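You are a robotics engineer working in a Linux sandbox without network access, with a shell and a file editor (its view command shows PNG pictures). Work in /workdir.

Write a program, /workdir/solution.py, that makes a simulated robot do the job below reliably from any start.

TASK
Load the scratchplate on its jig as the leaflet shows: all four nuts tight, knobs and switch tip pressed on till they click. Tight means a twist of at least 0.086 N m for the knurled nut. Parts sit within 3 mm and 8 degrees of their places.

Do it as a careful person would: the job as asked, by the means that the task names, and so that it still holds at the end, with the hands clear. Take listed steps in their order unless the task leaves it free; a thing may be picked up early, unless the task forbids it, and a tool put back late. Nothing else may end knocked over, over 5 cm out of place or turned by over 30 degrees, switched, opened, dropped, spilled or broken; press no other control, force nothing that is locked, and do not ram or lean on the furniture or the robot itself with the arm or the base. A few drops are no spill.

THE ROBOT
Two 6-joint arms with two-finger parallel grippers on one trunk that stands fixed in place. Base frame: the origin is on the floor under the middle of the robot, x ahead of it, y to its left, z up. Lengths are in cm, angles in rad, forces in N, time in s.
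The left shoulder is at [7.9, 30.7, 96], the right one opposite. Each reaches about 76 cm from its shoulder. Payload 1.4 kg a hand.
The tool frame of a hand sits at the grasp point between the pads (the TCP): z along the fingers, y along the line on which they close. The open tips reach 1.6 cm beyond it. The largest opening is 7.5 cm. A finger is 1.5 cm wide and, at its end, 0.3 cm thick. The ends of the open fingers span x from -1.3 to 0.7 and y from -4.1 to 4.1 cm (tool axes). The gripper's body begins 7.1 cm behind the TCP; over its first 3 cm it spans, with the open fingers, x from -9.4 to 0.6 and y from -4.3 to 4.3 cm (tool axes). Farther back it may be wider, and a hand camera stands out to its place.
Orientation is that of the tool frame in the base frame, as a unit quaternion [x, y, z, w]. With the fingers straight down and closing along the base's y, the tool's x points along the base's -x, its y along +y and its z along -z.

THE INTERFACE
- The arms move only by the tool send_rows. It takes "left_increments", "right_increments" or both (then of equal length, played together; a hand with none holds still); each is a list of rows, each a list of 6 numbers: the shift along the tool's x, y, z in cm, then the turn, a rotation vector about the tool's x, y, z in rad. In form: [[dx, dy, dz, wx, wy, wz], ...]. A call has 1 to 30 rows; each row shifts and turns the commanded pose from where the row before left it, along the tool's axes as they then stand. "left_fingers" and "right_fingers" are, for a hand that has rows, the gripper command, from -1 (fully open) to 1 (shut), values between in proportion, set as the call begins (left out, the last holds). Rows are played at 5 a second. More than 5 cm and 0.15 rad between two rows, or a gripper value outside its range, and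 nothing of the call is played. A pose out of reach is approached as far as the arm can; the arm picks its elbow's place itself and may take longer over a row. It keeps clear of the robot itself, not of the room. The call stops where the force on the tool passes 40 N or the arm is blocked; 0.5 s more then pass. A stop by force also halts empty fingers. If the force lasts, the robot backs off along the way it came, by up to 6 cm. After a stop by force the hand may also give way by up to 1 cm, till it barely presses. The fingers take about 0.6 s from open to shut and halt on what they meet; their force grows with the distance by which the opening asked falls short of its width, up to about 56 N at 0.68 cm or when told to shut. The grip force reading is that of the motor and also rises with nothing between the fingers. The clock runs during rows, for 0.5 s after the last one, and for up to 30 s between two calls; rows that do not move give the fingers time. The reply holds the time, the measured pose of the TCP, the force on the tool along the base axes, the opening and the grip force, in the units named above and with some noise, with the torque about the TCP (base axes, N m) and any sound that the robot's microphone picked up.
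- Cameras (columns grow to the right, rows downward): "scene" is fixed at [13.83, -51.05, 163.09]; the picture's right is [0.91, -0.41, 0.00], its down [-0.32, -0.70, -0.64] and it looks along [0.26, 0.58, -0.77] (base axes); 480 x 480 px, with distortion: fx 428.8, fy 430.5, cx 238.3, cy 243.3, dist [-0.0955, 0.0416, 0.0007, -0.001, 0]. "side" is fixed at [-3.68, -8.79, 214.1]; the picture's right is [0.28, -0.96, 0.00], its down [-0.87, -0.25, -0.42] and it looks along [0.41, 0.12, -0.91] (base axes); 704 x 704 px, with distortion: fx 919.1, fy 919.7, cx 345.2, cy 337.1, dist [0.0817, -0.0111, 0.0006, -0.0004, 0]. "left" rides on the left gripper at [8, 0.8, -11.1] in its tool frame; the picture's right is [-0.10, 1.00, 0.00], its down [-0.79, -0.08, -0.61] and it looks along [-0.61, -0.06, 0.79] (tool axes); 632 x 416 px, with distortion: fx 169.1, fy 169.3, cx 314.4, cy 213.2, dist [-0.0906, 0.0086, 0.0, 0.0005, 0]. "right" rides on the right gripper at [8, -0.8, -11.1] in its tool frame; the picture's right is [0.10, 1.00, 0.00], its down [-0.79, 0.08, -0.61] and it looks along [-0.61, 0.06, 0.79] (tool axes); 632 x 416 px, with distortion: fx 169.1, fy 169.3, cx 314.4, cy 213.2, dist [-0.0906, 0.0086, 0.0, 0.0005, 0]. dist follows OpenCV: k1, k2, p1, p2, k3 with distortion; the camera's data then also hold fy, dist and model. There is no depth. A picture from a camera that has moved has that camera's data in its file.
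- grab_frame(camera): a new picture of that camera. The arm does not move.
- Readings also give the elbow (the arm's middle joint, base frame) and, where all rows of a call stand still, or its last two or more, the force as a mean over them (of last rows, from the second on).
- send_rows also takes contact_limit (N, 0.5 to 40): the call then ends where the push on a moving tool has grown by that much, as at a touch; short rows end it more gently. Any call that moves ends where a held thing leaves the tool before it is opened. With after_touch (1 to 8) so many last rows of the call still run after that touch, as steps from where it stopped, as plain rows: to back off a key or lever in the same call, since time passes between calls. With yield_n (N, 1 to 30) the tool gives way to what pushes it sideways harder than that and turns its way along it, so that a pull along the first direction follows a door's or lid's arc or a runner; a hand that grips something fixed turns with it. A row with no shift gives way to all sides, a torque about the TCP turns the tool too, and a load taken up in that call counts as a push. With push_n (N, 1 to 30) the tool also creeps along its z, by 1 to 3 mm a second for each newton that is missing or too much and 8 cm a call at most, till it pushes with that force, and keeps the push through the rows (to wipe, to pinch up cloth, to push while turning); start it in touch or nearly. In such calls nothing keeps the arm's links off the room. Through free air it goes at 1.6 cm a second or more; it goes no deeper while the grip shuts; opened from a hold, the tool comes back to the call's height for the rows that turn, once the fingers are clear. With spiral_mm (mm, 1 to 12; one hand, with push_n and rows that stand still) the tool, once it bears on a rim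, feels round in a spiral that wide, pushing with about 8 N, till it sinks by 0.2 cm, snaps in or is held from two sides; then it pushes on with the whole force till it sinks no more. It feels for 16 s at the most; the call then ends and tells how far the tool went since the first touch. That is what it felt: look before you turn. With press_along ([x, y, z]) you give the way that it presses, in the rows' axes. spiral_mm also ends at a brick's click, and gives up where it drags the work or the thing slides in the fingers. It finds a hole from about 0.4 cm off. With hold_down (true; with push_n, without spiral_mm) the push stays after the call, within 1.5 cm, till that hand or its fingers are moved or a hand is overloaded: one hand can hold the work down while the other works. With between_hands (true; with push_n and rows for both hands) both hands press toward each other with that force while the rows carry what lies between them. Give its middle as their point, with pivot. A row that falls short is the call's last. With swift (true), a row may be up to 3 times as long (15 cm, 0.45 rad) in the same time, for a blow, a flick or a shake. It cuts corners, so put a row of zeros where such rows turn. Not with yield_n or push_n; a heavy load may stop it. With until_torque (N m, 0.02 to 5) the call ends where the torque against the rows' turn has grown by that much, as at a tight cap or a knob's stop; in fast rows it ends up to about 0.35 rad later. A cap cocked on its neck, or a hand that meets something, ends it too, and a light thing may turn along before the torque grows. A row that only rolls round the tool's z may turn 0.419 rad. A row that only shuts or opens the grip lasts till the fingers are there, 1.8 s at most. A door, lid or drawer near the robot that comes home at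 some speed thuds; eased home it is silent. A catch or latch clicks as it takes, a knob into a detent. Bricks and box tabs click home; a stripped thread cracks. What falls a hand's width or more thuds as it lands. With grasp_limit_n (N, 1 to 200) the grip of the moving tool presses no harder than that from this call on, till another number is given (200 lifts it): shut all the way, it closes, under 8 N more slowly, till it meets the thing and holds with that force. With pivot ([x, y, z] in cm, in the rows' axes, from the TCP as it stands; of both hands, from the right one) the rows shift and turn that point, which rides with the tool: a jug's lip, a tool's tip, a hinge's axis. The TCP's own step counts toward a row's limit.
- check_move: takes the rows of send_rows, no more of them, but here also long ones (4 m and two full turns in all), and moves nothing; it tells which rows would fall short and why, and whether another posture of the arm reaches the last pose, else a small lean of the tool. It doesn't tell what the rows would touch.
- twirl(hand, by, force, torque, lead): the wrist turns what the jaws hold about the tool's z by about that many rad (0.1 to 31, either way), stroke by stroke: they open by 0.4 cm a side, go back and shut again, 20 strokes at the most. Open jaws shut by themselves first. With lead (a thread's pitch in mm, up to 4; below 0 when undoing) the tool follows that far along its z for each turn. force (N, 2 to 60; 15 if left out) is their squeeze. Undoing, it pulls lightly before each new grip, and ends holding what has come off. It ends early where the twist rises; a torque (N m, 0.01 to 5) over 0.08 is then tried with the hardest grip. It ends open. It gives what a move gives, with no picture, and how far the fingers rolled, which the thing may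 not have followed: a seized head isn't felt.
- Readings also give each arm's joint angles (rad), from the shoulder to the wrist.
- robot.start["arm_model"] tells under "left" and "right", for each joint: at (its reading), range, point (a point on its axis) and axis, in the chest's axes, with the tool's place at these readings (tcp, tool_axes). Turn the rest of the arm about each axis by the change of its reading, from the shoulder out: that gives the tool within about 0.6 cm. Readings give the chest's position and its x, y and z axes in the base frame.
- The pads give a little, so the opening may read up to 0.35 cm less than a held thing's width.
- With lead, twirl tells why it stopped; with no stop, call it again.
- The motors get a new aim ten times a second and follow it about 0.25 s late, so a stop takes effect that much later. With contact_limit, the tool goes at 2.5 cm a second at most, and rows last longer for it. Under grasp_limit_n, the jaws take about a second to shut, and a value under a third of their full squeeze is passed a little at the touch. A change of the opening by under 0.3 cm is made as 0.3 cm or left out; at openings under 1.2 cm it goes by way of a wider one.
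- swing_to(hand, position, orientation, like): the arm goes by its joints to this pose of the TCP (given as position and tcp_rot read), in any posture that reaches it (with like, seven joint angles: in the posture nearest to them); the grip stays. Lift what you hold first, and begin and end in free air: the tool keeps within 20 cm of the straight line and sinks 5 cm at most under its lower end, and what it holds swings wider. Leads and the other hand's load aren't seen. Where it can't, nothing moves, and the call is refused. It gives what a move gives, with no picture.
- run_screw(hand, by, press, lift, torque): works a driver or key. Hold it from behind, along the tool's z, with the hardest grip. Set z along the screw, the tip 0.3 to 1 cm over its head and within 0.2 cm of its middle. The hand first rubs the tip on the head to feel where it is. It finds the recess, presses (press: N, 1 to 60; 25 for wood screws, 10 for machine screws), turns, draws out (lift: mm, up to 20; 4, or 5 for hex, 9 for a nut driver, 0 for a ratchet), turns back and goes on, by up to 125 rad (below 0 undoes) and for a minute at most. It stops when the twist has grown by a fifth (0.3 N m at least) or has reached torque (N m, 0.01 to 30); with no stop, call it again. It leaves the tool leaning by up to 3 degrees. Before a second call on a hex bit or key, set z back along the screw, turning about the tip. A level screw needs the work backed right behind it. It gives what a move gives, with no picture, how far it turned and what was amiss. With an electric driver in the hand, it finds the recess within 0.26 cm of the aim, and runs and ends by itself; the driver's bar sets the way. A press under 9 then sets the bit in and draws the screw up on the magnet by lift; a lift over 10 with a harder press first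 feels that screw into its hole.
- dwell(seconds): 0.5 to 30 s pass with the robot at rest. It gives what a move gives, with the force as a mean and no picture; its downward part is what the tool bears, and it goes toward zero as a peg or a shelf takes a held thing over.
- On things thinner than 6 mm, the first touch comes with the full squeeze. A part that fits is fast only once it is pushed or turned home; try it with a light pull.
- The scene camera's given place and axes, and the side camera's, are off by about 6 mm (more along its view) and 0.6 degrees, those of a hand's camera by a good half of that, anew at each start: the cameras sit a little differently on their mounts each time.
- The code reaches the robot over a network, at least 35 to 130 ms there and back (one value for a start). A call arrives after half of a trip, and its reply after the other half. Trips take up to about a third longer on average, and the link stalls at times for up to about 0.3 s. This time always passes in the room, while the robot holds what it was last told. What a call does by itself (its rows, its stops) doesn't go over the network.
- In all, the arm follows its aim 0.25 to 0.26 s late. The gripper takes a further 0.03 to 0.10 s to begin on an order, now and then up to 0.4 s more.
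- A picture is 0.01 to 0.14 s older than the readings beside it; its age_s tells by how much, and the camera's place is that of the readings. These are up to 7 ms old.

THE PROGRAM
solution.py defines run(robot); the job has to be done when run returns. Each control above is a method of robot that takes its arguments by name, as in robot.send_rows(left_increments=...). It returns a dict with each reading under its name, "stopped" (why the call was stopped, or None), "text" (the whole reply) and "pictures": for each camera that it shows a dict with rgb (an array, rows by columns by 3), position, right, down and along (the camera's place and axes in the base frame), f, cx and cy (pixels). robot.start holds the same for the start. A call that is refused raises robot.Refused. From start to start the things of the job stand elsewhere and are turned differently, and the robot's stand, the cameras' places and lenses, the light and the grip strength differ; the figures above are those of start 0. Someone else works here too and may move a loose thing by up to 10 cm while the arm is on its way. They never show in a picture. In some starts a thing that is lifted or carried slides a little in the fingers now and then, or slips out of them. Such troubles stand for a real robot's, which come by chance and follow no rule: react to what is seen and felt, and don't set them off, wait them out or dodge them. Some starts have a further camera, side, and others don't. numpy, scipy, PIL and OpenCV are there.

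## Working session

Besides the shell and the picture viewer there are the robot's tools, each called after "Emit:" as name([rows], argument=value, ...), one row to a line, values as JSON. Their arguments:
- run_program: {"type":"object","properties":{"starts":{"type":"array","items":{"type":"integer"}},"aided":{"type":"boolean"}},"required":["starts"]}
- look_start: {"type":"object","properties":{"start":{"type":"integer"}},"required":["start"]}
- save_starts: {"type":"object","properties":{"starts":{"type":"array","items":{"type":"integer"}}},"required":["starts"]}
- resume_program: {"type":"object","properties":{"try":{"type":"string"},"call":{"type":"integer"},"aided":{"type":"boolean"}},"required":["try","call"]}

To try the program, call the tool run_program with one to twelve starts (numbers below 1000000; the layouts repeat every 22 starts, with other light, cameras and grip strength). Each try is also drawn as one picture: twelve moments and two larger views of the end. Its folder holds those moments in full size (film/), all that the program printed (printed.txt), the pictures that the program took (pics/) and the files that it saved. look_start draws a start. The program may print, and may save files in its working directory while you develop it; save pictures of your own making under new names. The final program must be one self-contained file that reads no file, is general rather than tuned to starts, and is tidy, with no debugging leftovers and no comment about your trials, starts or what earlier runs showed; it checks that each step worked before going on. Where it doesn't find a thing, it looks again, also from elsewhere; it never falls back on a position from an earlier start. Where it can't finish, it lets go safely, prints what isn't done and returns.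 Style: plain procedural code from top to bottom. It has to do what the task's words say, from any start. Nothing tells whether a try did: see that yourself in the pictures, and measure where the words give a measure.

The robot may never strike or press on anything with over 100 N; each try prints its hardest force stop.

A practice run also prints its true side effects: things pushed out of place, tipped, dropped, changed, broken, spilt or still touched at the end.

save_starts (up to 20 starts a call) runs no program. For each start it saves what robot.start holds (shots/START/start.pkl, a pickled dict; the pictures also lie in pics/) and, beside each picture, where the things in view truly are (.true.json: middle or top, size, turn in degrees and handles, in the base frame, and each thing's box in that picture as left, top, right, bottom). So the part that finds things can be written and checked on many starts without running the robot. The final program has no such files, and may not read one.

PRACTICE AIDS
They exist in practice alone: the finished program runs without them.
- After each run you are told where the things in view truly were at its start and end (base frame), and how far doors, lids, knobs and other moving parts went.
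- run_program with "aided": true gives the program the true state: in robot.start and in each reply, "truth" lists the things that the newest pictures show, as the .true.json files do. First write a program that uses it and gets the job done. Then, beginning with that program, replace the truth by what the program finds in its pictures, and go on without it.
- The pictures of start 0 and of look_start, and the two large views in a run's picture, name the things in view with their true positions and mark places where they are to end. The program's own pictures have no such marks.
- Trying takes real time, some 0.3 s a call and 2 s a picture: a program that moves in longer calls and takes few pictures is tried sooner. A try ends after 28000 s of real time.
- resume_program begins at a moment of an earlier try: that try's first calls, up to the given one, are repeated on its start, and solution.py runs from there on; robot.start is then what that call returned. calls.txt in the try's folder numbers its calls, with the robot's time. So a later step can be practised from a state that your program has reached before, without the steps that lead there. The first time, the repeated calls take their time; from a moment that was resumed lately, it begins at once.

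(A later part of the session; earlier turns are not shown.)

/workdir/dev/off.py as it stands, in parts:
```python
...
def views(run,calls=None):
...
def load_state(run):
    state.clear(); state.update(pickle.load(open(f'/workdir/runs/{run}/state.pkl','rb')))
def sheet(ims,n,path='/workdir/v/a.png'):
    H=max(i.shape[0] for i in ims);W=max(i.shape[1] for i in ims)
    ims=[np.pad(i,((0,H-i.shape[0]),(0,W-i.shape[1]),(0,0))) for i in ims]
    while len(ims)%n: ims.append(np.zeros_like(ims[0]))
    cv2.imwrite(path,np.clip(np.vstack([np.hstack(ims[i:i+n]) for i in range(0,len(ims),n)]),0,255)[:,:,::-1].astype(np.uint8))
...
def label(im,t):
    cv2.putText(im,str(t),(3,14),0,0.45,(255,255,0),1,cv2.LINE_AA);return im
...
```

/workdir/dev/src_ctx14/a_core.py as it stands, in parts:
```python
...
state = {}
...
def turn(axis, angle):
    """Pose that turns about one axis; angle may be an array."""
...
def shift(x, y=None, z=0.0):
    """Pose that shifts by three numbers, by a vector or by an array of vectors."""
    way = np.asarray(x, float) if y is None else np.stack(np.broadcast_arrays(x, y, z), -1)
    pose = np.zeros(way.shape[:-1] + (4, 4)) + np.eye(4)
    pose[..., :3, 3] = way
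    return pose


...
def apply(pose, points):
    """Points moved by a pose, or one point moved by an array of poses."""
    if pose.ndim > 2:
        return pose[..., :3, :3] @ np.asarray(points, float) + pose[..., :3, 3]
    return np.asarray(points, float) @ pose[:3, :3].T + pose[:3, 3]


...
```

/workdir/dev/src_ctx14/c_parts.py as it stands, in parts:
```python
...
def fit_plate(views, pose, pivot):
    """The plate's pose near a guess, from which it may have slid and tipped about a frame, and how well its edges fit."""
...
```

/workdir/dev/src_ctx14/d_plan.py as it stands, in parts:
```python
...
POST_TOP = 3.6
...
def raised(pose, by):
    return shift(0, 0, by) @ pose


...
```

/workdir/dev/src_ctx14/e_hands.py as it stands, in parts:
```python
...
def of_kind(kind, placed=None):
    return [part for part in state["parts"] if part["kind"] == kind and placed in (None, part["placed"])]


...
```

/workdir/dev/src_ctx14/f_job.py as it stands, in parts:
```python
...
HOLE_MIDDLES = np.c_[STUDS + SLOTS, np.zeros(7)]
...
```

```bash
cd /workdir && cat src/b_see.py
```

```text
# ---------------------------------------------------------------- pictures

EDGE_BLEED = 0.2


def project(view, points):
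    """Pixels of points given in the camera's frame."""
    k1, k2, p1, p2 = view["dist"][:4]
    depth = np.maximum(points[..., 2], 1e-3)
    x, y = points[..., 0] / depth, points[..., 1] / depth
    r2 = np.minimum(x * x + y * y, 12)
    gain = 1 + k1 * r2 + k2 * r2 * r2
    return np.stack([(x * gain + 2 * p1 * x * y + p2 * (r2 + 2 * x * x)) * view["f"] + view["cx"],
                     (y * gain + p1 * (r2 + 2 * y * y) + 2 * p2 * x * y) * view["fy"] + view["cy"]], -1)


def pixels(view, points):
    """Pixels of bench points."""
    return project(view, apply(inv(view["pose"]), points))


def in_frame(view, spots, border=4):
    height, width = view["rgb"].shape[:2]
    return ((spots[..., 0] > border) & (spots[..., 0] < width - 1 - border)
            & (spots[..., 1] > border) & (spots[..., 1] < height - 1 - border))


def sample(image, spots, method=cv2.INTER_CUBIC):
    grid = np.clip(spots, -1e4, 1e4).astype(np.float32).reshape(len(spots), -1, 2)
    values = cv2.remap(image, grid, None, method, borderMode=cv2.BORDER_REPLICATE)
    return values.reshape(spots.shape[:-1] + image.shape[2:])


def make_view(picture):
    view = {key: picture[key] for key in ("rgb", "f", "cx", "cy")}
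    view["fy"] = picture.get("fy", picture["f"])
    view["dist"] = np.array(picture.get("dist", np.zeros(5)), float)
    view["soft"] = cv2.GaussianBlur(picture["rgb"].astype(np.float32), (0, 0), 0.7)
    u, _, v = np.linalg.svd(np.array([picture["right"], picture["down"], picture["along"]]).T)
    view["given"] = shift(picture["position"])
    view["given"][:3, :3] = u @ v
    view["pose"] = inv(state["bench"]) @ view["given"]
    view["hidden"] = np.zeros(picture["rgb"].shape[:2], np.uint8)
    return view


def find_edges(image, spots, normals, span):
    """The steepest fall of brightness along each normal: its place and its steepness."""
    steps = np.arange(-span - 1, span + 1.01, 0.5)
    profile = sample(image, spots[:, None] + steps[None, :, None] * normals[:, None])
    fall, steps = profile[:, :-2] - profile[:, 2:], steps[1:-1]
    best = np.clip(np.argmax(fall * np.exp(-0.3 * (steps / span) ** 2), 1), 1, len(steps) - 2)
    before, peak, after = (fall[np.arange(len(best)), best + k] for k in (-1, 0, 1))
    offset = steps[best] + 0.5 * np.clip(0.5 * (before - after) / np.minimum(before - 2 * peak + after, -1e-6), -1, 1)
    return spots + offset[:, None] * normals, np.where(abs(offset) < span, peak, 0)


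def edge_normals(view, pose, points, along, outward):
    """Pixels of edge points and the picture's normals there, pointing the outward way."""
    spots = project(view, apply(pose, points))
    tangent = project(view, apply(pose, points + 0.01 * along)) - spots
    normals = tangent[:, ::-1] * [1, -1] / (np.linalg.norm(tangent, axis=1, keepdims=True) + 1e-12)
    side = ((project(view, apply(pose, points + 0.01 * outward)) - spots) * normals).sum(1)
    return spots, normals * np.sign(side)[:, None]


# ------------------------------------------------------------- own fingers

FINGER_EDGES = [((-0.49, 0.0, 1.57), (-1.88, 0.0, -0.03), 8, (0, -1, 0)),
                ((-1.88, 0.0, -0.03), (-5.13, 0.24, -3.59), 6, (0, -1, 0)),
                ((0.64, 0.28, 1.6), (0.64, 0.76, -1.16), 8, (0, 1, 0)),
                ((0.64, 0.76, -1.16), (0.66, 2.28, -4.84), 16, (0, 1, 0)),
                ((0.6, 0.0, 1.58), (-0.49, 0.0, 1.57), 2, (0, -1, 0)),
                ((0.6, 0.1, 1.59), (0.63, 0.18, 1.59), 1, (0, 0, 1))]
FINGER_BLOCKS = [[(0.62, 0, 1.6), (0.62, 0.28, 1.6), (-0.5, 0, 1.6), (0.64, 0.76, -1.16), (0.64, 0, -1.16),
                  (-2.9, 0.07, -1.16)],
                 [(0.64, 0.76, -1.16), (0.64, 0, -1.16), (-2.9, 0.07, -1.16), (0.66, 2.3, -4.84),
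                  (0.66, 2.6, -6.7), (-7.5, 0.3, -6.0), (-7.5, 2.6, -7.0)]]
BODY_BLOCKS = [[(x, y, z) for x, z in ((0.7, -6.6), (-9.4, -7), (0.9, -10.4)) for y in (-4.9, 4.9)],
               [(x, y, z) for x in (-7.5, -1.0) for y in (-3.0, 3.0) for z in (-10, -15)]]


def on_finger(points, side, opening):
    return np.asarray(points, float) * [1, side, 1] + [0, side * opening / 2, 0]


def fit_mount(hand, view, opening):
    """Refine where the camera sits on the hand from the outline of the empty fingers."""
    arm = state[hand]
    points, along, outward = [], [], []
    for side in (1, -1):
        for start, end, count, way in FINGER_EDGES:
            start, end = on_finger([start, end], side, opening)
            for share in (np.arange(count) + 0.8) / (count + 0.6):
                points.append(start + share * (end - start))
                along.append(end - start)
                outward.append(np.multiply(way, [1, side, 1]))
    points, along, outward = np.array(points), np.array(along), np.array(outward)
    grey = view["soft"].mean(2)
    spread = np.array([0.25, 0.25, 0.35, 0.004, 0.004, 0.004])
    offset = to_six(inv(CAMERA_MOUNT[hand]) @ arm["mount"])
    for span in (3, 2) if len(arm["finger_edges"]) > 2 else (10, 7, 5, 3, 2):
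        spots, normals = edge_normals(view, inv(arm["mount"]), points, along, outward)
        found, steep = find_edges(-grey, spots, normals, span)
        good = (steep > 5) & (sample(grey, found - 1.6 * normals) < 80)
        edges = arm["finger_edges"] + [(points[good], found[good], normals[good])]
        known, seen, ways = (np.vstack(column) for column in zip(*edges))

        def misses(six):
            spots = project(view, apply(inv(CAMERA_MOUNT[hand] @ to_pose(six)), known))
            return ((spots - seen) * ways).sum(1) - EDGE_BLEED

        for _ in range(3):
            miss, slope = jacobian(misses, offset)
            weight = 4 / (1 + (miss / max(0.3, span / 5)) ** 2) / np.sqrt(len(edges))
            offset = offset - np.linalg.solve(slope.T @ (weight[:, None] * slope) + np.diag(spread ** -2),
                                              slope.T @ (weight * miss) + offset / spread ** 2)
        arm["mount"] = CAMERA_MOUNT[hand] @ to_pose(offset)
    arm["finger_edges"] = edges


def hand_mask(hand, view, opening):
    """Pixels that the hand itself covers."""
    mask = np.zeros(view["rgb"].shape[:2], np.uint8)
    blocks = [on_finger(block, side, opening) for block in FINGER_BLOCKS for side in (1, -1)] + BODY_BLOCKS
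    for block in blocks:
        spots = project(view, apply(inv(state[hand]["mount"]), block))
        cv2.fillConvexPoly(mask, cv2.convexHull(np.round(spots * 16).astype(np.int32)), 1, shift=4)
    return cv2.dilate(mask, np.ones((3, 3), np.uint8))


# ----------------------------------------------------------------- the jig

SLOTS = [(2.5, 7.6), (2.5, 2.0), (2.5, -3.6)]
STUDS = [(-4.8, 4.8), (-4.8, 0.0), (-4.8, -4.8), (-3.6, -9.5)]


def oblong(length, width, radius=0.0, middle=(0, 0), count=5):
    """Outline of a rectangle with round corners, anticlockwise."""
    outline = []
    for k, (sx, sy) in enumerate(((1, 1), (-1, 1), (-1, -1), (1, -1))):
        for angle in (k + np.linspace(0, 1, count if radius else 1)) * np.pi / 2:
            point = (sx * (length / 2 - radius) + radius * np.cos(angle), sy * (width / 2 - radius) + radius * np.sin(angle))
            if not outline or min(norm(np.subtract(point, outline[i])) for i in (0, -1)) > 1e-6:
                outline.append(point)
    return np.array(outline) + middle


def disc(diameter, middle=(0, 0), count=24):
    angles = np.arange(count) * 2 * np.pi / count
    return np.c_[np.cos(angles), np.sin(angles)] * diameter / 2 + middle


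def pot_pocket(middle):
    angles = np.linspace(-1.78, 1.78, 15)
    return np.vstack([np.c_[np.cos(angles), np.sin(angles)] * 1.235, [(-1.945, 0.845), (-1.945, -0.845)]]) + middle


JIG_OUTLINE = oblong(18.0, 26.6, 0.86)
POCKETS = ([oblong(8.44, 2.49, 1.245, slot, 7) for slot in SLOTS]
           + [oblong(1.7, 1.9, 0, STUDS[0]), pot_pocket(STUDS[1]), pot_pocket(STUDS[2]), oblong(2.48, 1.99, 0, STUDS[3])])


def edge_points(outline, height, spacing, sign=1):
    """Points, tangents and outward normals along an anticlockwise outline."""
    rows = []
    for start, end in zip(outline, np.roll(outline, -1, 0)):
        length = norm(end - start)
        dx, dy = (end - start) / length
        count = max(1, int(round(length / spacing)))
        for share in (np.arange(count) + 0.75) / (count + 0.5):
            rows.append([[*(start + share * (end - start)), height], [dx, dy, 0], [sign * dy, -sign * dx, 0]])
    return np.array(rows)


JIG_EDGES = np.vstack([edge_points(JIG_OUTLINE, JIG_TOP, 0.55)]
                      + [edge_points(pocket, JIG_TOP, 0.45, -1) for pocket in POCKETS])


def track_jig(view, pose, spans, spread, edges=JIG_EDGES):
    """Camera pose from the jig's edges: the pose, its information matrix, the edges that agree and that show."""
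    points, along, outward = edges.transpose(1, 0, 2)
    red, warmth = view["soft"][..., 0].copy(), view["soft"][..., 0] - view["soft"][..., 2]
    hidden = cv2.dilate(view["hidden"], np.ones((5, 5), np.uint8))
    offset = np.zeros(6)
    for span in spans:
        into = inv(pose @ to_pose(offset))
        spots, normals = edge_normals(view, into, points, along, outward)
        found, steep = find_edges(red, spots, normals, span)
        inside = sample(red, found - 2 * normals)
        usable = (apply(into, points)[:, 2] > 1) & in_frame(view, spots) & (sample(hidden, spots, cv2.INTER_NEAREST) == 0)
        good = usable & (steep > 6) & (sample(warmth, found - 2 * normals) > 0.27 * inside)
        if good.sum() < 25:
            return pose, np.zeros((6, 6)), 0, int(usable.sum())

        def misses(six):
            spots = project(view, apply(inv(pose @ to_pose(six)), points[good]))
            return ((spots - found[good]) * normals[good]).sum(1) + EDGE_BLEED

        for _ in range(3):
            miss, slope = jacobian(misses, offset)
            weight = 4 / (1 + (miss / max(0.3, span / 6)) ** 2)
            information = slope.T @ (weight[:, None] * slope)
            offset = offset - np.linalg.solve(information + np.diag(spread ** -2),
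                                              slope.T @ (weight * miss) + offset / spread ** 2)
    return pose @ to_pose(offset), information, int((abs(miss) < 0.7).sum()), int(usable.sum())


def catch_jig(view, pose, edges=JIG_EDGES):
    """Like track_jig, but from a camera pose that may be several degrees off."""
    points, _, outward = edges.transpose(1, 0, 2)
    soft = cv2.GaussianBlur(view["soft"], (0, 0), 1.4)
    woodiness = np.clip(soft[..., 0] - soft[..., 2], 0, None) * soft[..., 0]
    sides = np.stack([apply(inv(pose), points + k * outward) for k in (-0.5, 0.5)])
    scores = []
    for a in np.linspace(-0.16, 0.16, 19):
        for b in np.linspace(-0.16, 0.16, 19):
            for c in (-0.08, 0.0, 0.08):
                values = sample(woodiness, project(view, apply(to_pose([0, 0, 0, a, b, c]), sides)), cv2.INTER_LINEAR)
                scores.append(((values[0] - values[1]).sum(), (a, b, c)))
    spread = np.array([3, 3, 3, 0.2, 0.2, 0.2])
    fits = [track_jig(view, pose @ inv(to_pose([0, 0, 0, *angles])), (12, 8, 6, 4, 3, 2, 2), spread, edges)
            for _, angles in sorted(scores, reverse=True)[:4]]
    return max(fits, key=lambda fit: fit[2])


def look(hand, steady=True):
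    """A picture of a hand's camera, with its bench pose and that of the tool. steady: the hand touches nothing."""
    arm = state[hand]
    if arm["hurried"]:
        state["reply"], arm["hurried"] = state["robot"].dwell(seconds=0.5), False
    view = make_view(state["robot"].grab_frame(camera=hand)["pictures"][hand])
    view["hand"], view["opening"] = hand, reading(hand, "gripper_width")
    if arm["held"] is None and view["opening"] > 4.5 and len(arm["finger_edges"]) < 10:
        fit_mount(hand, view, view["opening"])
    view["mount"], view["hidden"] = arm["mount"], hand_mask(hand, view, view["opening"])
    view["read"] = view["given"] @ inv(CAMERA_MOUNT[hand])
    view["read"][:3, 3] = reading(hand, "position")
    arm["drift"] = np.eye(4)
    view["pose"] = true_pose(hand, view["read"]) @ arm["mount"]
    locate(view, steady)
    return view


def locate(view, steady):
    """Correct a view's pose by the jig, where that shows, and teach the arm from it."""
    hand, arm = view["hand"], state[view["hand"]]
    carry(hand, view["pose"] @ inv(arm["mount"]))
    shown = np.ones(len(JIG_EDGES), bool)
    for planes in solids(state["parts"]):
        shown &= ~behind(JIG_EDGES[:, 0], view["pose"][:3, 3], planes, -0.15)
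    if len(arm["sights"]) < 3:
        pose, information, agreeing, usable = catch_jig(view, view["pose"], JIG_EDGES[shown])
    else:
        spread = np.array([0.1, 0.1, 0.08, 0.004, 0.004, 0.004]) * max(1, 20 / len(arm["sights"]))
        pose, information, agreeing, usable = track_jig(view, view["pose"], (5, 3, 2, 2), spread, JIG_EDGES[shown])
    if agreeing > max(40 if arm["sights"] else 90, 0.65 * usable):
        view["pose"] = pose
        if steady:
            cover = inv(information + np.eye(6)) + np.diag(np.array([0.05, 0.05, 0.05, 0.0015, 0.0015, 0.0015]) ** 2)
            arm["sights"].append((view["read"], pose, np.linalg.cholesky(inv(cover)).T))
            calibrate(hand)
        arm["drift"] = inv(true_pose(hand, view["read"])) @ pose @ inv(arm["mount"])
    view["tool"] = view["pose"] @ inv(arm["mount"])
    carry(hand, view["tool"])


def from_above(view, height, xs, ys):
    """The picture laid out on a level plane, rows along x, and where it is valid."""
    grid = np.stack([*np.meshgrid(xs, ys, indexing="ij"), np.full((len(xs), len(ys)), height)], -1)
    points = apply(inv(view["pose"]), grid)
    spots = project(view, points)
    valid = (points[..., 2] > 1) & in_frame(view, spots, 1) & (sample(view["hidden"], spots, cv2.INTER_NEAREST) == 0)
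    return sample(view["soft"], spots, cv2.INTER_LINEAR), valid


def jig_guesses(view):
    """Scored places (x, y, yaw) where the view shows something like the jig."""
    cell = 0.5
    xs, ys = np.arange(5, 105, cell), np.arange(-70, 90, cell)
    image, valid = from_above(view, JIG_TOP, xs, ys)
    wood = ((image[..., 0] > 1.45 * image[..., 2]) & (image[..., 0] > 1.03 * image[..., 1])
            & (image[..., 1] > 0.68 * image[..., 0]) & (image[..., 0] > 100))
    evidence = np.where(valid, np.where(wood, 1.0, -1.0), 0).astype(np.float32)
    guesses = []
    for yaw in np.arange(-np.pi, np.pi, rad(6)):
        stencil = np.zeros((81, 81), np.float32)
        for outlines, value in (([oblong(22, 30.6, 2)], -1.2), ([JIG_OUTLINE], 1), (POCKETS, -3)):
            for outline in outlines:
                spots = outline @ turn(2, yaw)[:2, :2].T / cell + 40
                cv2.fillConvexPoly(stencil, np.round(spots[:, ::-1] * 16).astype(np.int32), value, shift=4)
        scores = cv2.filter2D(evidence, -1, stencil - 0.15 * (stencil > 0), borderType=cv2.BORDER_CONSTANT)
        i, j = np.unravel_index(np.argmax(scores), scores.shape)
        guesses.append((float(scores[i, j]), xs[i], ys[j], yaw))
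    return sorted(guesses, reverse=True)[:2]


def set_bench(pose):
    aims = {hand: read_pose(hand, state[hand]["aim"]) for hand in SIDE}
    state["bench"] = pose
    for hand in SIDE:
        state[hand]["aim"] = true_pose(hand, aims[hand])


def find_jig():
    """Set the bench frame: guess from all cameras, confirm with the left hand's."""
    robot, level = state["robot"], shift(0, 0, BENCH_HEIGHT)
    fixed = [name for name in robot.start["pictures"] if name not in SIDE]
    for corner, heading in (((40, 26, 19), 0.0), ((34, 20, 20), -0.35), ((32, 28, 20), 0.45), ((46, 18, 20), -0.2)):
        set_bench(level)
        move("left", hand_pose(corner, heading, 0.35), rest=3)
        views = [make_view(robot.grab_frame(camera=name)["pictures"][name]) for name in fixed]
        view = make_view(robot.grab_frame(camera="left")["pictures"]["left"])
        fit_mount("left", view, reading("left", "gripper_width"))
        view["hidden"] = hand_mask("left", view, reading("left", "gripper_width"))
        for _, x, y, yaw in sorted(sum((jig_guesses(one) for one in views + [view]), []), reverse=True):
            bench = level @ flat(x, y, yaw)
            agreeing, usable = catch_jig(view, inv(bench) @ view["given"])[2:]
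            if agreeing > max(150, 0.55 * usable):
                for one in views:
                    seen, _, count, _ = track_jig(one, inv(bench) @ one["given"], (4, 3, 2, 2),
                                                  np.array([1, 1, 1, 0.03, 0.03, 0.05]))
                    if count > 200:
                        found = one["given"] @ inv(seen)
                        bench = level @ flat(found[0, 3], found[1, 3], yaw_of(found))
                set_bench(bench)
                return
    raise Trouble("the jig was not found")
```

```bash
cd /workdir && cat > dev/w61.py <<'E'
exec(open('dev/off.py').read())
run=sys.argv[1]; calls=[int(a) for a in sys.argv[2:]]
load_state(run); V=views(run,calls)
ims=[]
for v in V:
    ims.append(label(cv2.resize(v['rgb'][0:300,100:532],None,fx=1.5,fy=1.5,interpolation=cv2.INTER_CUBIC).copy(),v['call']))
sheet(ims,2)
E
python3 dev/w61.py 041_start210 428 448 492 511; grep -n "laid" runs/041_start211/out.txt runs/041_start218/out.txt runs/041_start221/out.txt | cut -c1-200
```

```text
runs/041_start211/out.txt:221:[428 794s]   laid 0.53 [ 0.009 -0.051  0.07  -0.002 -0.008 -0.004] [0.025 0.034 0.043 0.061 0.074 0.085 0.095] None
runs/041_start218/out.txt:172:[315 612s]   laid 0.644 [-0.045 -0.028  0.138 -0.004 -0.004 -0.006] [0.101 0.12  0.139 0.163 0.116 0.139 0.161] None
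runs/041_start221/out.txt:208:[457 886s]   laid 0.527 [-0.032 -0.033  0.114  0.    -0.005 -0.007] [0.091 0.09  0.09  0.095 0.127 0.126 0.126] None
```

View /workdir/v/a.png

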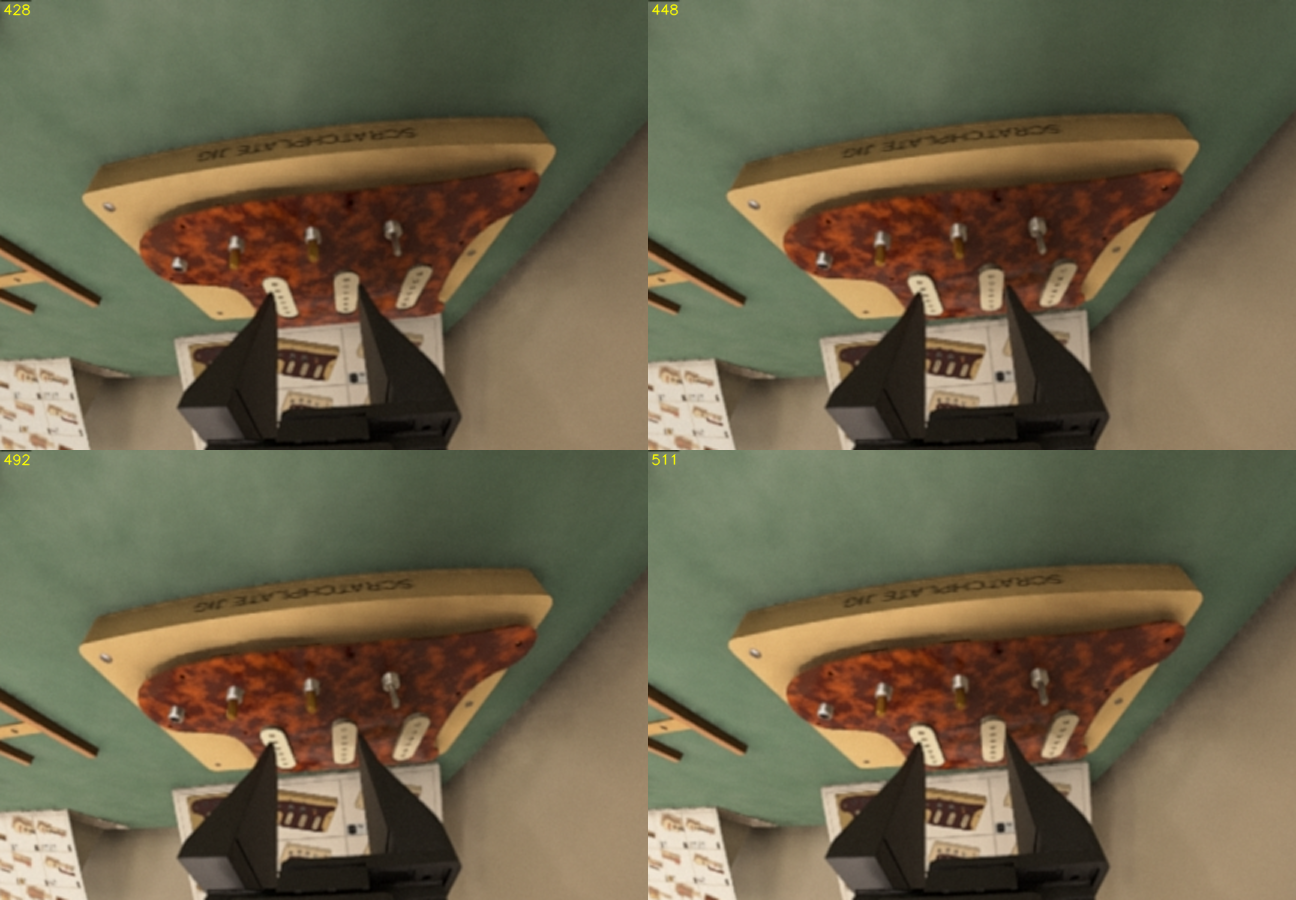

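```bash
cd /workdir && cat > dev/w62.py <<'E'
exec(open('dev/off.py').read())
import re
target=shift(0,0,POST_TOP)
for d in sorted(sum([glob.glob('runs/%s*'%a) for a in sys.argv[1:]],[])):
    run=os.path.basename(d)
    if not os.path.exists(d+'/out.txt') or not os.path.exists(d+'/state.pkl'): continue
    L=[l for l in open(d+'/out.txt') if '  laid' in l]
    if not L: continue
    calls=[int(re.match(r'\[(\d+)',l).group(1)) for l in L]
    try: load_state(run); V=views(run,calls)
    except Exception as e: print(run,e); continue
    for v in V:
        state['parts']=v['parts']; plate=of_kind('plate')[0]
        out=[]
        for g in (plate['pose'],target,shift(-4.8,0,POST_TOP)@turn(1,-0.06)@shift(4.8,0,0),raised(target,0.5)):
            p,f=fit_plate([v],g,g); r=apply(p,HOLE_MIDDLES)[:,2]-POST_TOP
            out.append('%.3f near %5.2f far %5.2f'%(f,r[:4].max(),r[4:].max()))
        print(run,v['call'],' | '.join(out),flush=True)
E
python3 dev/w62.py 041 038
```

```text
038_start198 322 0.626 near  0.17 far  0.15 | 0.627 near  0.16 far  0.15 | 0.501 near  0.17 far  0.48 | 0.630 near  0.16 far  0.15
038_start200 390 0.612 near  0.11 far  0.12 | 0.612 near  0.10 far  0.12 | 0.632 near  0.10 far  0.13 | 0.611 near  0.09 far  0.14
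038_start201 329 0.503 near  0.57 far  1.00 | 0.678 near  0.54 far  1.20 | 0.634 near  0.54 far  1.16 | 0.519 near  0.58 far  1.02
038_start201 336 0.631 near  0.42 far  0.63 | 0.680 near  0.11 far  0.11 | 0.572 near  0.07 far  0.40 | 0.577 near  0.13 far  0.49
038_start201 343 0.621 near  0.34 far  0.56 | 0.669 near  0.13 far  0.13 | 0.554 near  0.09 far  0.38 | 0.610 near  0.18 far  0.48
038_start201 350 0.599 near  0.16 far  0.44 | 0.696 near  0.05 far  0.11 | 0.618 near  0.03 far  0.22 | 0.604 near  0.15 far  0.45
038_start201 358 0.673 near  0.04 far  0.16 | 0.680 near  0.04 far  0.12 | 0.625 near  0.02 far  0.23 | 0.615 near  0.16 far  0.50
038_start202 317 0.604 near  0.15 far  0.14 | 0.595 near  0.16 far  0.16 | 0.513 near  0.12 far  0.40 | 0.604 near  0.15 far  0.16
038_start203 334 0.615 near  0.15 far  0.13 | 0.618 near  0.15 far  0.13 | 0.627 near  0.15 far  0.13 | 0.504 near  0.22 far  0.48
038_start204 351 0.562 near  0.11 far  0.10 | 0.551 near  0.11 far  0.12 | 0.489 near  0.08 far  0.40 | 0.479 near  0.44 far  0.48
038_start205 295 0.626 near  0.08 far  0.08 | 0.619 near  0.07 far  0.08 | 0.579 near  0.11 far  0.47 | 0.581 near  0.33 far  0.56
038_start206 253 0.627 near  0.10 far  0.10 | 0.627 near  0.11 far  0.11 | 0.612 near  0.11 far  0.43 | 0.619 near  0.17 far  0.49
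038_start207 320 0.606 near  0.12 far  0.10 | 0.605 near  0.12 far  0.11 | 0.616 near  0.12 far  0.10 | 0.557 near  0.60 far  0.57
038_start208 384 0.740 near  0.16 far  0.15 | 0.736 near  0.16 far  0.15 | 0.741 near  0.16 far  0.15 | 0.585 near  0.14 far  0.45
038_start209 309 0.598 near  0.11 far  0.11 | 0.618 near  0.10 far  0.12 | 0.531 near  0.16 far  0.49 | 0.567 near  0.60 far  0.57
041_start210 428 0.591 near  0.27 far  0.57 | 0.609 near  0.25 far  0.56 | 0.625 near  0.25 far  0.56 | 0.584 near  0.39 far  0.55
041_start210 435 0.562 near  0.15 far  0.44 | 0.502 near  0.08 far  0.11 | 0.561 near  0.15 far  0.45 | 0.596 near  0.47 far  0.54
041_start210 442 0.617 near  0.15 far  0.41 | 0.602 near  0.13 far  0.40 | 0.609 near  0.15 far  0.41 | 0.568 near  0.24 far  0.44
041_start210 448 0.503 near  0.06 far  0.38 | 0.573 near  0.08 far  0.09 | 0.507 near  0.07 far  0.38 | 0.518 near  0.47 far  0.56
041_start210 454 0.568 near  0.10 far  0.39 | 0.583 near  0.06 far  0.10 | 0.560 near  0.11 far  0.39 | 0.549 near  0.43 far  0.54
041_start210 461 0.617 near  0.12 far  0.38 | 0.592 near  0.10 far  0.36 | 0.587 near  0.11 far  0.37 | 0.579 near  0.14 far  0.41
041_start210 468 0.587 near  0.10 far  0.39 | 0.594 near  0.08 far  0.10 | 0.574 near  0.10 far  0.39 | 0.540 near  0.42 far  0.52
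041_start210 474 0.604 near  0.11 far  0.38 | 0.609 near  0.10 far  0.37 | 0.584 near  0.10 far  0.38 | 0.563 near  0.49 far  0.56
041_start210 480 0.556 near  0.11 far  0.41 | 0.550 near  0.08 far  0.10 | 0.562 near  0.12 far  0.41 | 0.610 near  0.56 far  0.57
041_start210 486 0.577 near  0.09 far  0.41 | 0.572 near  0.06 far  0.09 | 0.587 near  0.10 far  0.41 | 0.593 near  0.54 far  0.55
041_start210 492 0.619 near  0.07 far  0.36 | 0.530 near  0.03 far  0.29 | 0.613 near  0.06 far  0.36 | 0.585 near  0.53 far  0.59
041_start210 499 0.577 near  0.10 far  0.40 | 0.564 near  0.10 far  0.12 | 0.587 near  0.11 far  0.40 | 0.591 near  0.52 far  0.56
041_start210 505 0.610 near  0.14 far  0.40 | 0.600 near  0.12 far  0.38 | 0.603 near  0.14 far  0.40 | 0.526 near  0.38 far  0.51
041_start210 511 0.580 near  0.12 far  0.41 | 0.612 near  0.09 far  0.12 | 0.559 near  0.11 far  0.40 | 0.574 near  0.21 far  0.45
041_start211 428 0.530 near  0.06 far  0.10 | 0.543 near  0.05 far  0.09 | 0.546 near  0.12 far  0.47 | 0.491 near  0.41 far  0.56
041_start212 260 0.699 near  0.09 far  0.09 | 0.698 near  0.09 far  0.08 | 0.573 near  0.09 far  0.42 | 0.610 near  0.15 far  0.48
041_start213 251 0.677 near  0.13 far  0.14 | 0.691 near  0.13 far  0.14 | 0.676 near  0.13 far  0.14 | 0.564 near  0.37 far  0.59
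041_start214 303 0.678 near  0.10 far  0.08 | 0.662 near  0.10 far  0.08 | 0.517 near  0.09 far  0.36 | 0.520 near  0.14 far  0.43
041_start215 254 0.714 near  0.14 far  0.13 | 0.700 near  0.13 far  0.13 | 0.521 near  0.11 far  0.38 | 0.571 near  0.28 far  0.58
041_start216 270 0.655 near  0.22 far  0.17 | 0.647 near  0.21 far  0.18 | 0.533 near  0.18 far  0.44 | 0.504 near  0.24 far  0.49
041_start217 372 0.692 near  0.12 far  0.11 | 0.680 near  0.12 far  0.11 | 0.678 near  0.12 far  0.11 | 0.683 near  0.12 far  0.10
041_start218 315 0.644 near  0.16 far  0.16 | 0.631 near  0.16 far  0.18 | 0.540 near  0.12 far  0.29 | 0.538 near  0.59 far  0.57
041_start219 327 0.671 near  0.14 far  0.18 | 0.683 near  0.14 far  0.18 | 0.595 near  0.10 far  0.33 | 0.567 near  0.10 far  0.40
041_start220 309 0.561 near  0.10 far  0.08 | 0.564 near  0.11 far  0.08 | 0.556 near  0.15 far  0.46 | 0.491 near  0.46 far  0.53
041_start221 457 0.527 near  0.10 far  0.13 | 0.536 near  0.10 far  0.13 | 0.516 near  0.11 far  0.47 | 0.516 near  0.47 far  0.54
```

```bash
cd /workdir && grep -c "  laid" runs/*/out.txt | grep -v ":0" | sed 's/runs.//;s/.out.txt//' | tr '\n' ' '; echo; grep "  laid" runs/03[0-7]*/out.txt | grep "'T'" | sed 's/runs.//;s/.out.txt//' | awk '{print $1,$4,$(NF-4),$(NF-3),$(NF-2),$(NF-1),$NF}' | head -100; ls runs/0[23]*/views.pks | wc -l
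```

```text
011_start3:1 011_start30:1 011_start32:1 011_start35:1 011_start36:1 019_start42:8 023_start44:1 023_start48:1 023_start64:4 024_start70:1 024_start71:1 024_start74:1 024_start76:1 024_start79:1 024_start84:1 024_start86:1 024_start87:1 030_start100:1 030_start102:1 030_start103:1 030_start49:1 030_start67:2 030_start72:1 030_start74:1 030_start76:1 030_start90:1 030_start95:2 030_start99:6 032_start103:1 032_start104:1 032_start105:1 032_start107:2 032_start108:1 032_start114:1 032_start119:1 032_start123:1 032_start72:1 032_start97:1 038_start198:1 038_start200:1 038_start201:5 038_start202:1 038_start203:1 038_start204:1 038_start205:1 038_start206:1 038_start207:1 038_start208:1 038_start209:1 041_start210:14 041_start211:1 041_start212:1 041_start213:1 041_start214:1 041_start215:1 041_start216:1 041_start217:1 041_start218:1 041_start219:1 041_start220:1 041_start221:1 
030_start100:[262 0.59 0.3], -90.0, 0, [3.6, 3.8])
030_start102:[354 0.674 0.2], -90.0, 0, [3.6, 3.8])
030_start103:[265 0.578 0.2], -90.0, 0, [3.6, 3.8])
030_start49:[330 0.674 0.3], -90.0, 0, [3.6, 3.8])
030_start67:[446 0.746 0.2], -89.0, 10, [3.4, 6.6])
030_start67:[453 0.544 0.2], -90.0, 0, [3.6, 3.8])
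030_start72:[363 0.596 0.2], -90.0, 0, [3.6, 3.8])
030_start74:[249 0.667 0.3], -90.0, 0, [3.6, 3.8])
030_start76:[343 0.684 0.2], -90.0, 0, [3.6, 3.8])
030_start90:[438 0.599 0.2], -90.0, 0, [3.6, 3.8])
030_start95:[427 0.591 0.3], -88.0, 8, [3.9, 7.1])
030_start95:[434 0.683 0.2], -90.0, 0, [3.6, 3.8])
030_start99:[344 0.304 1.1], -91.0, 8, [4.1, 7.1])
030_start99:[354 0.74 0.5], -90.0, 8, [3.9, 7.1])
030_start99:[363 0.644 0.6], -85.0, 1, [4.2, 4.9])
030_start99:[369 0.634 0.4], -87.0, 1, [4.2, 4.8])
030_start99:[375 0.664 0.3], -89.0, 1, [4.2, 4.8])
030_start99:[382 0.59 0.2], -90.0, 0, [3.6, 3.8])
032_start103:[244 0.598 0.2], -90.0, 0, [3.6, 3.8])
032_start104:[324 0.653 0.2], -90.0, 0, [3.6, 3.8])
032_start105:[350 0.7 0.2], -90.0, 0, [3.6, 3.8])
032_start107:[275 0.64 0.2], -90.0, 3, [3.5, 4.5])
032_start107:[282 0.67 0.3], -90.0, 0, [3.6, 3.8])
032_start108:[273 0.63 0.2], -90.0, 0, [3.6, 3.8])
032_start114:[426 0.556 0.3], -90.0, 0, [3.6, 3.8])
032_start119:[490 0.69 0.2], -90.0, 0, [3.6, 3.8])
032_start123:[392 0.632 0.2], -90.0, 0, [3.6, 3.8])
032_start72:[433 0.62 0.2], -90.0, 0, [3.6, 3.8])
032_start97:[389 0.62 0.2], -90.0, 0, [3.6, 3.8])
67
```

```bash
cd /workdir && sed -n 1,330p src/c_parts.py
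```

```text
# ------------------------------------------------------------------- parts

def prism(outline, bottom, top, sharp=False):
    """An upright convex solid: its bounding planes and points along its edges."""
    rim = edge_points(outline, 0.0, 0.3)
    sides = np.roll(outline, -1, 0) - outline
    normals = np.c_[sides[:, 1], -sides[:, 0]] / np.linalg.norm(sides, axis=1, keepdims=True)
    planes = np.vstack([np.c_[normals, np.zeros(len(normals)), -(normals * outline).sum(1)],
                        [[0, 0, 1, -top], [0, 0, -1, bottom]]])
    return dict(outline=outline, bottom=bottom, top=top, rim=rim, planes=planes, sharp=sharp)


def stadium(length, width):
    return oblong(length, width, width / 2, count=6)


def rod(diameter, bottom, top):
    return prism(disc(diameter, count=max(12, int(diameter * 11))), bottom, top)


def box(length, width, bottom, top, middle=(0, 0)):
    return prism(oblong(length, width, 0, middle), bottom, top, True)


SHAPES = {
    "pickup": [prism(stadium(8.36, 2.42), 0, 0.17), prism(stadium(6.47, 1.26), 0.17, 1.75),
               prism(stadium(6.6, 1.39), 1.75, 1.9)],
    "cap": [prism(stadium(6.98, 1.84), 0, 1.82)],
    "switch": [box(1.53, 1.76, 0, 2.53), rod(0.87, 2.53, 3.32), rod(0.38, 3.32, 4.93)],
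    "pot": [rod(2.38, 0, 1.37), box(0.9, 1.58, 0, 1.16, (-1.44, 0)), rod(0.86, 1.37, 2.29), rod(0.59, 2.29, 3.68),
            *(box(0.38, 0.26, 0.3, 1.17, (-1.71, y)) for y in (-0.5, 0, 0.5))],
    "jack": [box(2.35, 1.85, 0, 2.18), rod(0.91, 2.18, 3.07)],
    "nut": [rod(1.52, 0, 0.38), rod(0.98, 0.37, 0.38)],
    "knob": [rod(1.9, 0, 1.49)],
    "tip": [rod(0.84, 0, 1.55)],
    "strip": [box(19.3, 2.8, 0, 0.3)],
    "peg": [rod(1.2, 0, 2.0)],
}


PLATE_OUTLINE = np.array([
    (6.95, 11.4), (6.4, 11.52), (5.7, 11.45), (5.25, 11.22), (4.45, 10.6), (2.95, 10.2), (1.75, 10.13), (-1.2, 10.13),
    (-2.3, 10.28), (-3.65, 10.68), (-4.5, 11.22), (-5.5, 12.12), (-6.2, 12.48), (-6.7, 12.56), (-7.35, 12.44),
    (-7.76, 12.2), (-8.03, 11.8), (-8.13, 11.2), (-7.72, 8.9), (-7.52, 6.5), (-7.52, -5.05), (-7.33, -7.0),
    (-6.9, -8.85), (-6.55, -9.9), (-5.85, -10.9), (-4.95, -11.58), (-4.0, -11.92), (-3.3, -11.98), (-2.2, -11.82),
    (-1.63, -11.52), (-1.2, -10.9), (-0.48, -8.45), (0.08, -7.24), (0.55, -6.9), (1.45, -6.58), (2.05, -6.48),
    (7.0, -6.37), (7.5, -6.18), (7.88, -5.77), (8.13, -4.5), (8.12, -0.7), (7.78, 9.45), (7.6, 10.75), (7.35, 11.12)])
PLATE_HOLES = [stadium(7.1, 1.92) + slot for slot in SLOTS] + [disc(1.0, stud, 12) for stud in STUDS]
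PLATE_THICKNESS = 0.2
SHAPES["plate"] = np.vstack([edge_points(PLATE_OUTLINE, PLATE_THICKNESS * 0.75, 0.6)]
                            + [edge_points(hole, PLATE_THICKNESS * 0.75, 0.35, -1) for hole in PLATE_HOLES])


PLATE_BODIES = [prism(piece[ConvexHull(piece).vertices], 0, PLATE_THICKNESS)
                for piece in (PLATE_OUTLINE[PLATE_OUTLINE[:, 1] > -7.3], PLATE_OUTLINE[19:33])]
JIG_BODY = prism(JIG_OUTLINE, 0, JIG_TOP)


def moved_planes(planes, pose):
    return planes @ inv(pose)


def hull_planes(points):
    return np.unique(ConvexHull(points).equations.round(5), axis=0)


def behind(points, eye, planes, margin=0.03):
    """Which points a convex solid hides from the eye."""
    start, end = points @ planes[:, :3].T + planes[:, 3] + margin, planes[:, :3] @ eye + planes[:, 3] + margin
    share = start / np.where(abs(start - end) < 1e-9, 1e-9, start - end)
    enter = np.where(start > 0, np.where(end > 0, 2, share), 0).max(1)
    leave = np.where((start <= 0) & (end > 0), share, 1).min(1)
    return enter < leave


def seen_edges(shape, eye):
    """Points, tangents and outward normals of a shape's edges that show from an eye, in its frame."""
    rows = []
    for solid in shape:
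        rim = solid["rim"]
        facing = ((eye - rim[:, 0]) * rim[:, 2]).sum(1) > 0
        for height, way in ((solid["top"], 1), (solid["bottom"], -1)):
            edge = rim[facing | (way * (eye[2] - height) > 0)].copy()
            edge[:, 0, 2] = height
            rows.append(edge)
        front = solid["planes"][:-2] @ np.append(eye, 1) > 0
        count = max(1, int((solid["top"] - solid["bottom"]) / 0.25))
        heights = solid["bottom"] + (np.arange(count) + 1) / (count + 1) * (solid["top"] - solid["bottom"])
        for k in np.flatnonzero((front != np.roll(front, 1)) | (front & solid["sharp"])):
            outward = solid["planes"][k, :3] + solid["planes"][:-2][k - 1, :3]
            rows.append([[[*solid["outline"][k], z], [0, 0, 1], outward] for z in heights])
    rows = np.vstack(rows)
    for solid in shape if len(shape) > 1 else ():
        rows = rows[~behind(rows[:, 0], eye, solid["planes"])]
    return rows


def hand_solids(view):
    """The hand's own solids in a view, as planes in the bench frame."""
    tool = view["pose"] @ inv(view["mount"])
    blocks = [on_finger(block, side, view["opening"]) for block in FINGER_BLOCKS for side in (1, -1)]
    return [moved_planes(hull_planes(block), tool) for block in blocks + BODY_BLOCKS]


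def shown_edges(view, shape, pose, others=()):
    """Edges of a shape at a bench pose that neither the hand nor other solids hide in a view."""
    eye = view["pose"][:3, 3]
    rows = shape if isinstance(shape, np.ndarray) else seen_edges(shape, apply(inv(pose), eye))
    points = apply(pose, rows[:, 0])
    if "solids" not in view:
        view["solids"] = hand_solids(view)
    keep = in_frame(view, pixels(view, points)) & (apply(inv(view["pose"]), points)[:, 2] > 1)
    for planes in view["solids"]:
        keep &= ~behind(points, eye, planes, -0.1)
    for planes in others:
        keep &= ~behind(points, eye, planes)
    return rows[keep]


def contrast(view):
    """The picture with its dark tones spread, and the local direction of its edges."""
    if "tones" not in view:
        view["tones"] = 110 * np.log(view["soft"] + 25)
        across, down = (cv2.Sobel(view["tones"], -1, *order) / 8 for order in ((1, 0), (0, 1)))
        grain = np.dstack([(across ** 2 - down ** 2).mean(2), 2 * (across * down).mean(2), (across ** 2 + down ** 2).mean(2)])
        grain = cv2.GaussianBlur(grain, (0, 0), 0.6)
        view["grain"] = grain[..., :2] / (grain[..., 2:] + 16)
    return view["tones"], view["grain"]


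def spots_at(view, poses, points):
    """Pixels of a thing's points for each of its poses."""
    into = inv(view["pose"]) @ poses
    return project(view, np.einsum("kij,nj->kni", into[:, :3, :3], points) + into[:, None, :3, 3])


def edge_agreement(view, spots, normals):
    """From -1 to 1 for each spot: how well an edge of the picture runs across the normal there."""
    grain = sample(contrast(view)[1], spots, cv2.INTER_LINEAR)
    return grain[..., 0] * (normals[:, 0] ** 2 - normals[:, 1] ** 2) + grain[..., 1] * 2 * normals[:, 0] * normals[:, 1]


def edge_scores(views, shape, poses, others=()):
    """How well the edges in the views fit each of many poses, all near the middle one."""
    middle, total, count = poses[len(poses) // 2], np.zeros(len(poses)), 0
    for view in views:
        rows = shown_edges(view, shape, middle, others)
        if len(rows) > 5:
            normals = edge_normals(view, inv(view["pose"]) @ middle, *rows.transpose(1, 0, 2))[1]
            total += edge_agreement(view, spots_at(view, poses, rows[:, 0]), normals).sum(1)
            count += len(rows)
    return total / (count + 10)


def grain_round(view, poses, points):
    """The direction of the picture's edges at and round a thing's points, for each of its poses."""
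    around = 1.2 * np.array([(0, 0), (1, 0), (-1, 0), (0, 1), (0, -1)])
    return sample(contrast(view)[1], spots_at(view, poses, points)[:, :, None] + around, cv2.INTER_LINEAR)


def search_pose(views, shape, poses, others=()):
    scores = edge_scores(views, shape, poses, others)
    return poses[np.argmax(scores)], float(scores.max())


def nearest_edges(view, spots, normals, span):
    """The strongest change of colour along each normal: how far off it is, and its strength."""
    steps = np.arange(-span - 1, span + 1.01, 0.5)
    along = normals[:, ::-1] * [1, -1]
    line = spots[:, None] + steps[None, :, None] * normals[:, None]
    profile = sum(sample(contrast(view)[0], line + k * along[:, None]) for k in (-0.7, 0.7)) / 2
    change, steps = profile[:, 2:] - profile[:, :-2], steps[1:-1]
    strength = np.sqrt((change ** 2).mean(2))
    peaks = (strength[:, 1:-1] >= strength[:, :-2]) & (strength[:, 1:-1] >= strength[:, 2:])
    best = 1 + np.argmax(peaks * np.minimum(strength[:, 1:-1], 25) * np.exp(-(steps[1:-1] / span) ** 2), 1)
    before, peak, after = (strength[np.arange(len(best)), best + k] for k in (-1, 0, 1))
    offset = steps[best] + 0.5 * np.clip(0.5 * (before - after) / np.minimum(before - 2 * peak + after, -1e-6), -1, 1)
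    rise = change[np.arange(len(best)), best].mean(1)
    return offset + PART_BLEED * np.tanh(rise / 20), np.where(peaks.any(1), peak, 0)


PART_BLEED = 0.33


def fit_pose(views, shape, pose, spread, others=(), frame=None, spans=(2.5, 2, 1.5, 1.5)):
    """Refine a shape's pose by its edges. spread: how far it may be off, along and about the frame's axes."""
    frame = pose if frame is None else frame
    spread, offset = np.maximum(spread, 1e-4), np.zeros(6)

    def placed(six):
        return frame @ to_pose(six) @ inv(frame) @ pose

    for span in spans:
        found = []
        for view in views:
            rows = shown_edges(view, shape, placed(offset), others)
            if len(rows) > 5:
                spots, normals = edge_normals(view, inv(view["pose"]) @ placed(offset), *rows.transpose(1, 0, 2))
                away, strength = nearest_edges(view, spots, normals, span)
                found.append((view, rows[:, 0], spots + away[:, None] * normals, normals, strength))
        if not found:
            return pose, 0.0
        trust = np.concatenate([np.clip((strength - 2.5) / 8, 0, 1) for *_, strength in found])

        def misses(six):
            return np.concatenate([((pixels(view, apply(placed(six), points)) - seen) * normals).sum(1)
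                                   for view, points, seen, normals, _ in found])

        for _ in range(2):
            miss, slope = jacobian(misses, offset)
            weight = 2 * trust / (1 + (miss / (span / 3.5)) ** 2)
            offset = offset - np.linalg.solve(slope.T @ (weight[:, None] * slope) + np.diag(spread ** -2),
                                              slope.T @ (weight * miss) + offset / spread ** 2)
    return placed(offset), float((trust * (abs(miss) < 0.6)).sum() / (len(miss) + 5))


# ------------------------------------------------------------ finding them

def tints(view):
    """Lightness, redness and blueness of each pixel, as logarithms, against the green bench top."""
    if "tints" not in view:
        logs = np.log(view["soft"] + 6)
        values = np.dstack([logs.mean(2), logs[..., 0] - logs[..., 1], logs[..., 2] - logs[..., 1]])
        green = values[(view["hidden"] == 0) & (values[..., 1] + values[..., 2] < -0.2) & (values[..., 1] < -0.02)]
        view["tints"] = values - (np.median(green, 0) if len(green) > 500 else np.array([4.6, -0.15, -0.23])).astype(np.float32)
    return view["tints"]


COLOURS = {
    "green": ((0.0, 0.0, 0.0), (0.6, 0.06, 0.06)),
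    "cream": ((0.65, 0.24, 0.02), (0.25, 0.06, 0.07)),
    "black": ((-0.9, 0.22, 0.12), (0.5, 0.07, 0.10)),
    "steel": ((0.3, 0.22, 0.08), (0.45, 0.06, 0.09)),
    "brass": ((-0.1, 0.43, -0.55), (0.5, 0.10, 0.25)),
    "shell": ((-0.4, 0.85, -0.28), (0.5, 0.22, 0.25)),
    "coil": ((-1.0, 0.72, -0.55), (0.5, 0.25, 0.35)),
    "copper": ((-0.5, 0.85, -0.54), (0.5, 0.14, 0.2)),
    "wood": ((0.25, 0.40, -0.25), (0.45, 0.06, 0.09)),
    "amber": ((0.0, 0.66, -0.75), (0.5, 0.14, 0.3)),
}


def likeness(values, colours):
    """From 0 to 1: how much tints look like the nearest of some colours."""
    return np.max([np.exp(-0.3 * (((values - mean) / spread) ** 2).sum(-1))
                   for mean, spread in np.float32([COLOURS[name] for name in colours.split()])], 0)


# What shows of each kind: colours, height, filled outline, holes in it, weight.
PATCHES = {
    "plate": [("shell", 1.4, PLATE_OUTLINE, PLATE_HOLES, 1.0)],
    "cap": [("cream", 1.8, stadium(7.0, 1.8), [], 1.0)],
    "pickup": [("black coil", 0.3, stadium(8.3, 2.3), [], 0.9), ("steel", 1.9, stadium(6.0, 0.6), [], 0.6)],
    "jack": [("black", 1.9, oblong(2.35, 1.85), [], 0.8), ("steel", 2.8, disc(0.9), [], 0.6)],
    "pot": [("steel", 1.3, disc(2.3), [], 0.8), ("brass", 3.1, disc(0.6), [], 0.5),
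            ("brass coil", 1.1, oblong(0.7, 1.5, 0, (-1.55, 0)), [], 0.5)],
    "knob": [("black", 1.3, disc(1.9), [], 1.3)],
    "strip": [("wood brass", 0.3, oblong(19.3, 2.8), [], 1.3)],
    "nut": [("brass", 1.75, disc(1.5), [disc(0.8)], 1.3)],
    "switch": [("steel", 2.55, oblong(1.55, 1.75), [], 0.9), ("steel", 3.2, disc(0.8), [], 0.5)],
    "tip": [("amber", 0.4, oblong(1.5, 0.7), [], 1.3)],
}
COUNTS = {"plate": 1, "cap": 3, "pickup": 3, "jack": 1, "pot": 2, "knob": 2, "strip": 1, "nut": 4, "switch": 1, "tip": 1}
PERIODS = {"plate": 2 * np.pi, "pot": 2 * np.pi, "tip": 2 * np.pi, "knob": 0.0, "nut": 0.0}
ROUND = ("knob", "nut", "tip")
REST_HEIGHTS = {"plate": 1.2, "nut": 1.32, "tip": 0.42}
CELL = 0.2
BENCH_REGION = (-27.5, 16, -52, 20)
LYING = turn(1, np.pi / 2) @ shift(0, 0, -0.78)


def resting(kind, x, y, yaw):
    """Pose of a loose part as it lies about on the bench."""
    return flat(x, y, yaw, REST_HEIGHTS.get(kind, 0.0)) @ (LYING if kind == "tip" else np.eye(4))


def colour_layer(views, colours, height, xs, ys):
    """For a level grid: how much its points look like some colours, in the mean over the views."""
    grid = np.stack([*np.meshgrid(xs, ys, indexing="ij"), np.full((len(xs), len(ys)), height)], -1).astype(np.float32)
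    total, weights = 0.0, 2e-5
    for view in views:
        points = apply(inv(view["pose"]), grid)
        spots = project(view, points)
        distance = np.linalg.norm(points, axis=-1)
        valid = (points[..., 2] > 1) & in_frame(view, spots, 2) & (sample(view["hidden"], spots, cv2.INTER_NEAREST) == 0)
        weight = valid * (view["pose"][2, 3] - height) / distance ** 3
        total, weights = total + weight * sample(likeness(tints(view), colours), spots, cv2.INTER_LINEAR), weights + weight
    return (total / weights).astype(np.float32)


def stencil(outline, holes, yaw):
    """Weights that sum the inside of an outline and subtract a band round it."""
    half = int(np.linalg.norm(outline, axis=1).max() / CELL) + 5
    fine = np.zeros((8 * half + 4,) * 2, np.uint8)
    for shape, value in [(outline, 255)] + [(hole, 0) for hole in holes]:
        spots = (shape @ turn(2, yaw)[:2, :2].T / CELL + half) * 4 + 1.5
        cv2.fillPoly(fine, [np.round(spots[:, ::-1] * 16).astype(np.int32)], value, shift=4)
    band = cv2.dilate(fine, cv2.getStructuringElement(cv2.MORPH_ELLIPSE, (29, 29))) - cv2.dilate(fine, np.ones((5, 5)))
    inside, band = (cv2.resize(mask.astype(np.float32), None, fx=0.25, fy=0.25, interpolation=cv2.INTER_AREA)
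                    for mask in (fine, band))
    return inside / inside.sum() - band / band.sum()


def candidates(views, kind, region, count):
    """The places in a region (x from, x to, y from, y to) whose colours look most like a kind."""
    large = kind in ("plate", "strip")
    margin = 14 if large else 5
    xs, ys = (np.arange(low - margin, high + margin, CELL) for low, high in (region[:2], region[2:]))
    layers = [colour_layer(views, colours, height, xs, ys) for colours, height, *_ in PATCHES[kind]]
    yaws = np.arange(0, PERIODS.get(kind, np.pi) + 1e-3, rad(3 if large else 10))
    best, best_yaw = np.full(layers[0].shape, -9.0), np.zeros(layers[0].shape)
    for yaw in yaws:
        scores = sum(weight * cv2.filter2D(layer, -1, stencil(outline, holes, yaw))
                     for layer, (_, _, outline, holes, weight) in zip(layers, PATCHES[kind]))
        best_yaw[scores > best] = yaw
        best = np.maximum(best, scores)
    edge = int(margin / CELL)
    best[:edge], best[-edge:], best[:, :edge], best[:, -edge:] = -9, -9, -9, -9
    found = []
    for _ in range(count):
        i, j = np.unravel_index(np.argmax(best), best.shape)
        found.append((float(best[i, j]), xs[i], ys[j], best_yaw[i, j]))
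        best[max(0, i - 7):i + 8, max(0, j - 7):j + 8] = -9
    return found


def corners(solid):
    return np.vstack([np.c_[solid["outline"], np.full(len(solid["outline"]), z)] for z in (solid["bottom"], solid["top"])])
```

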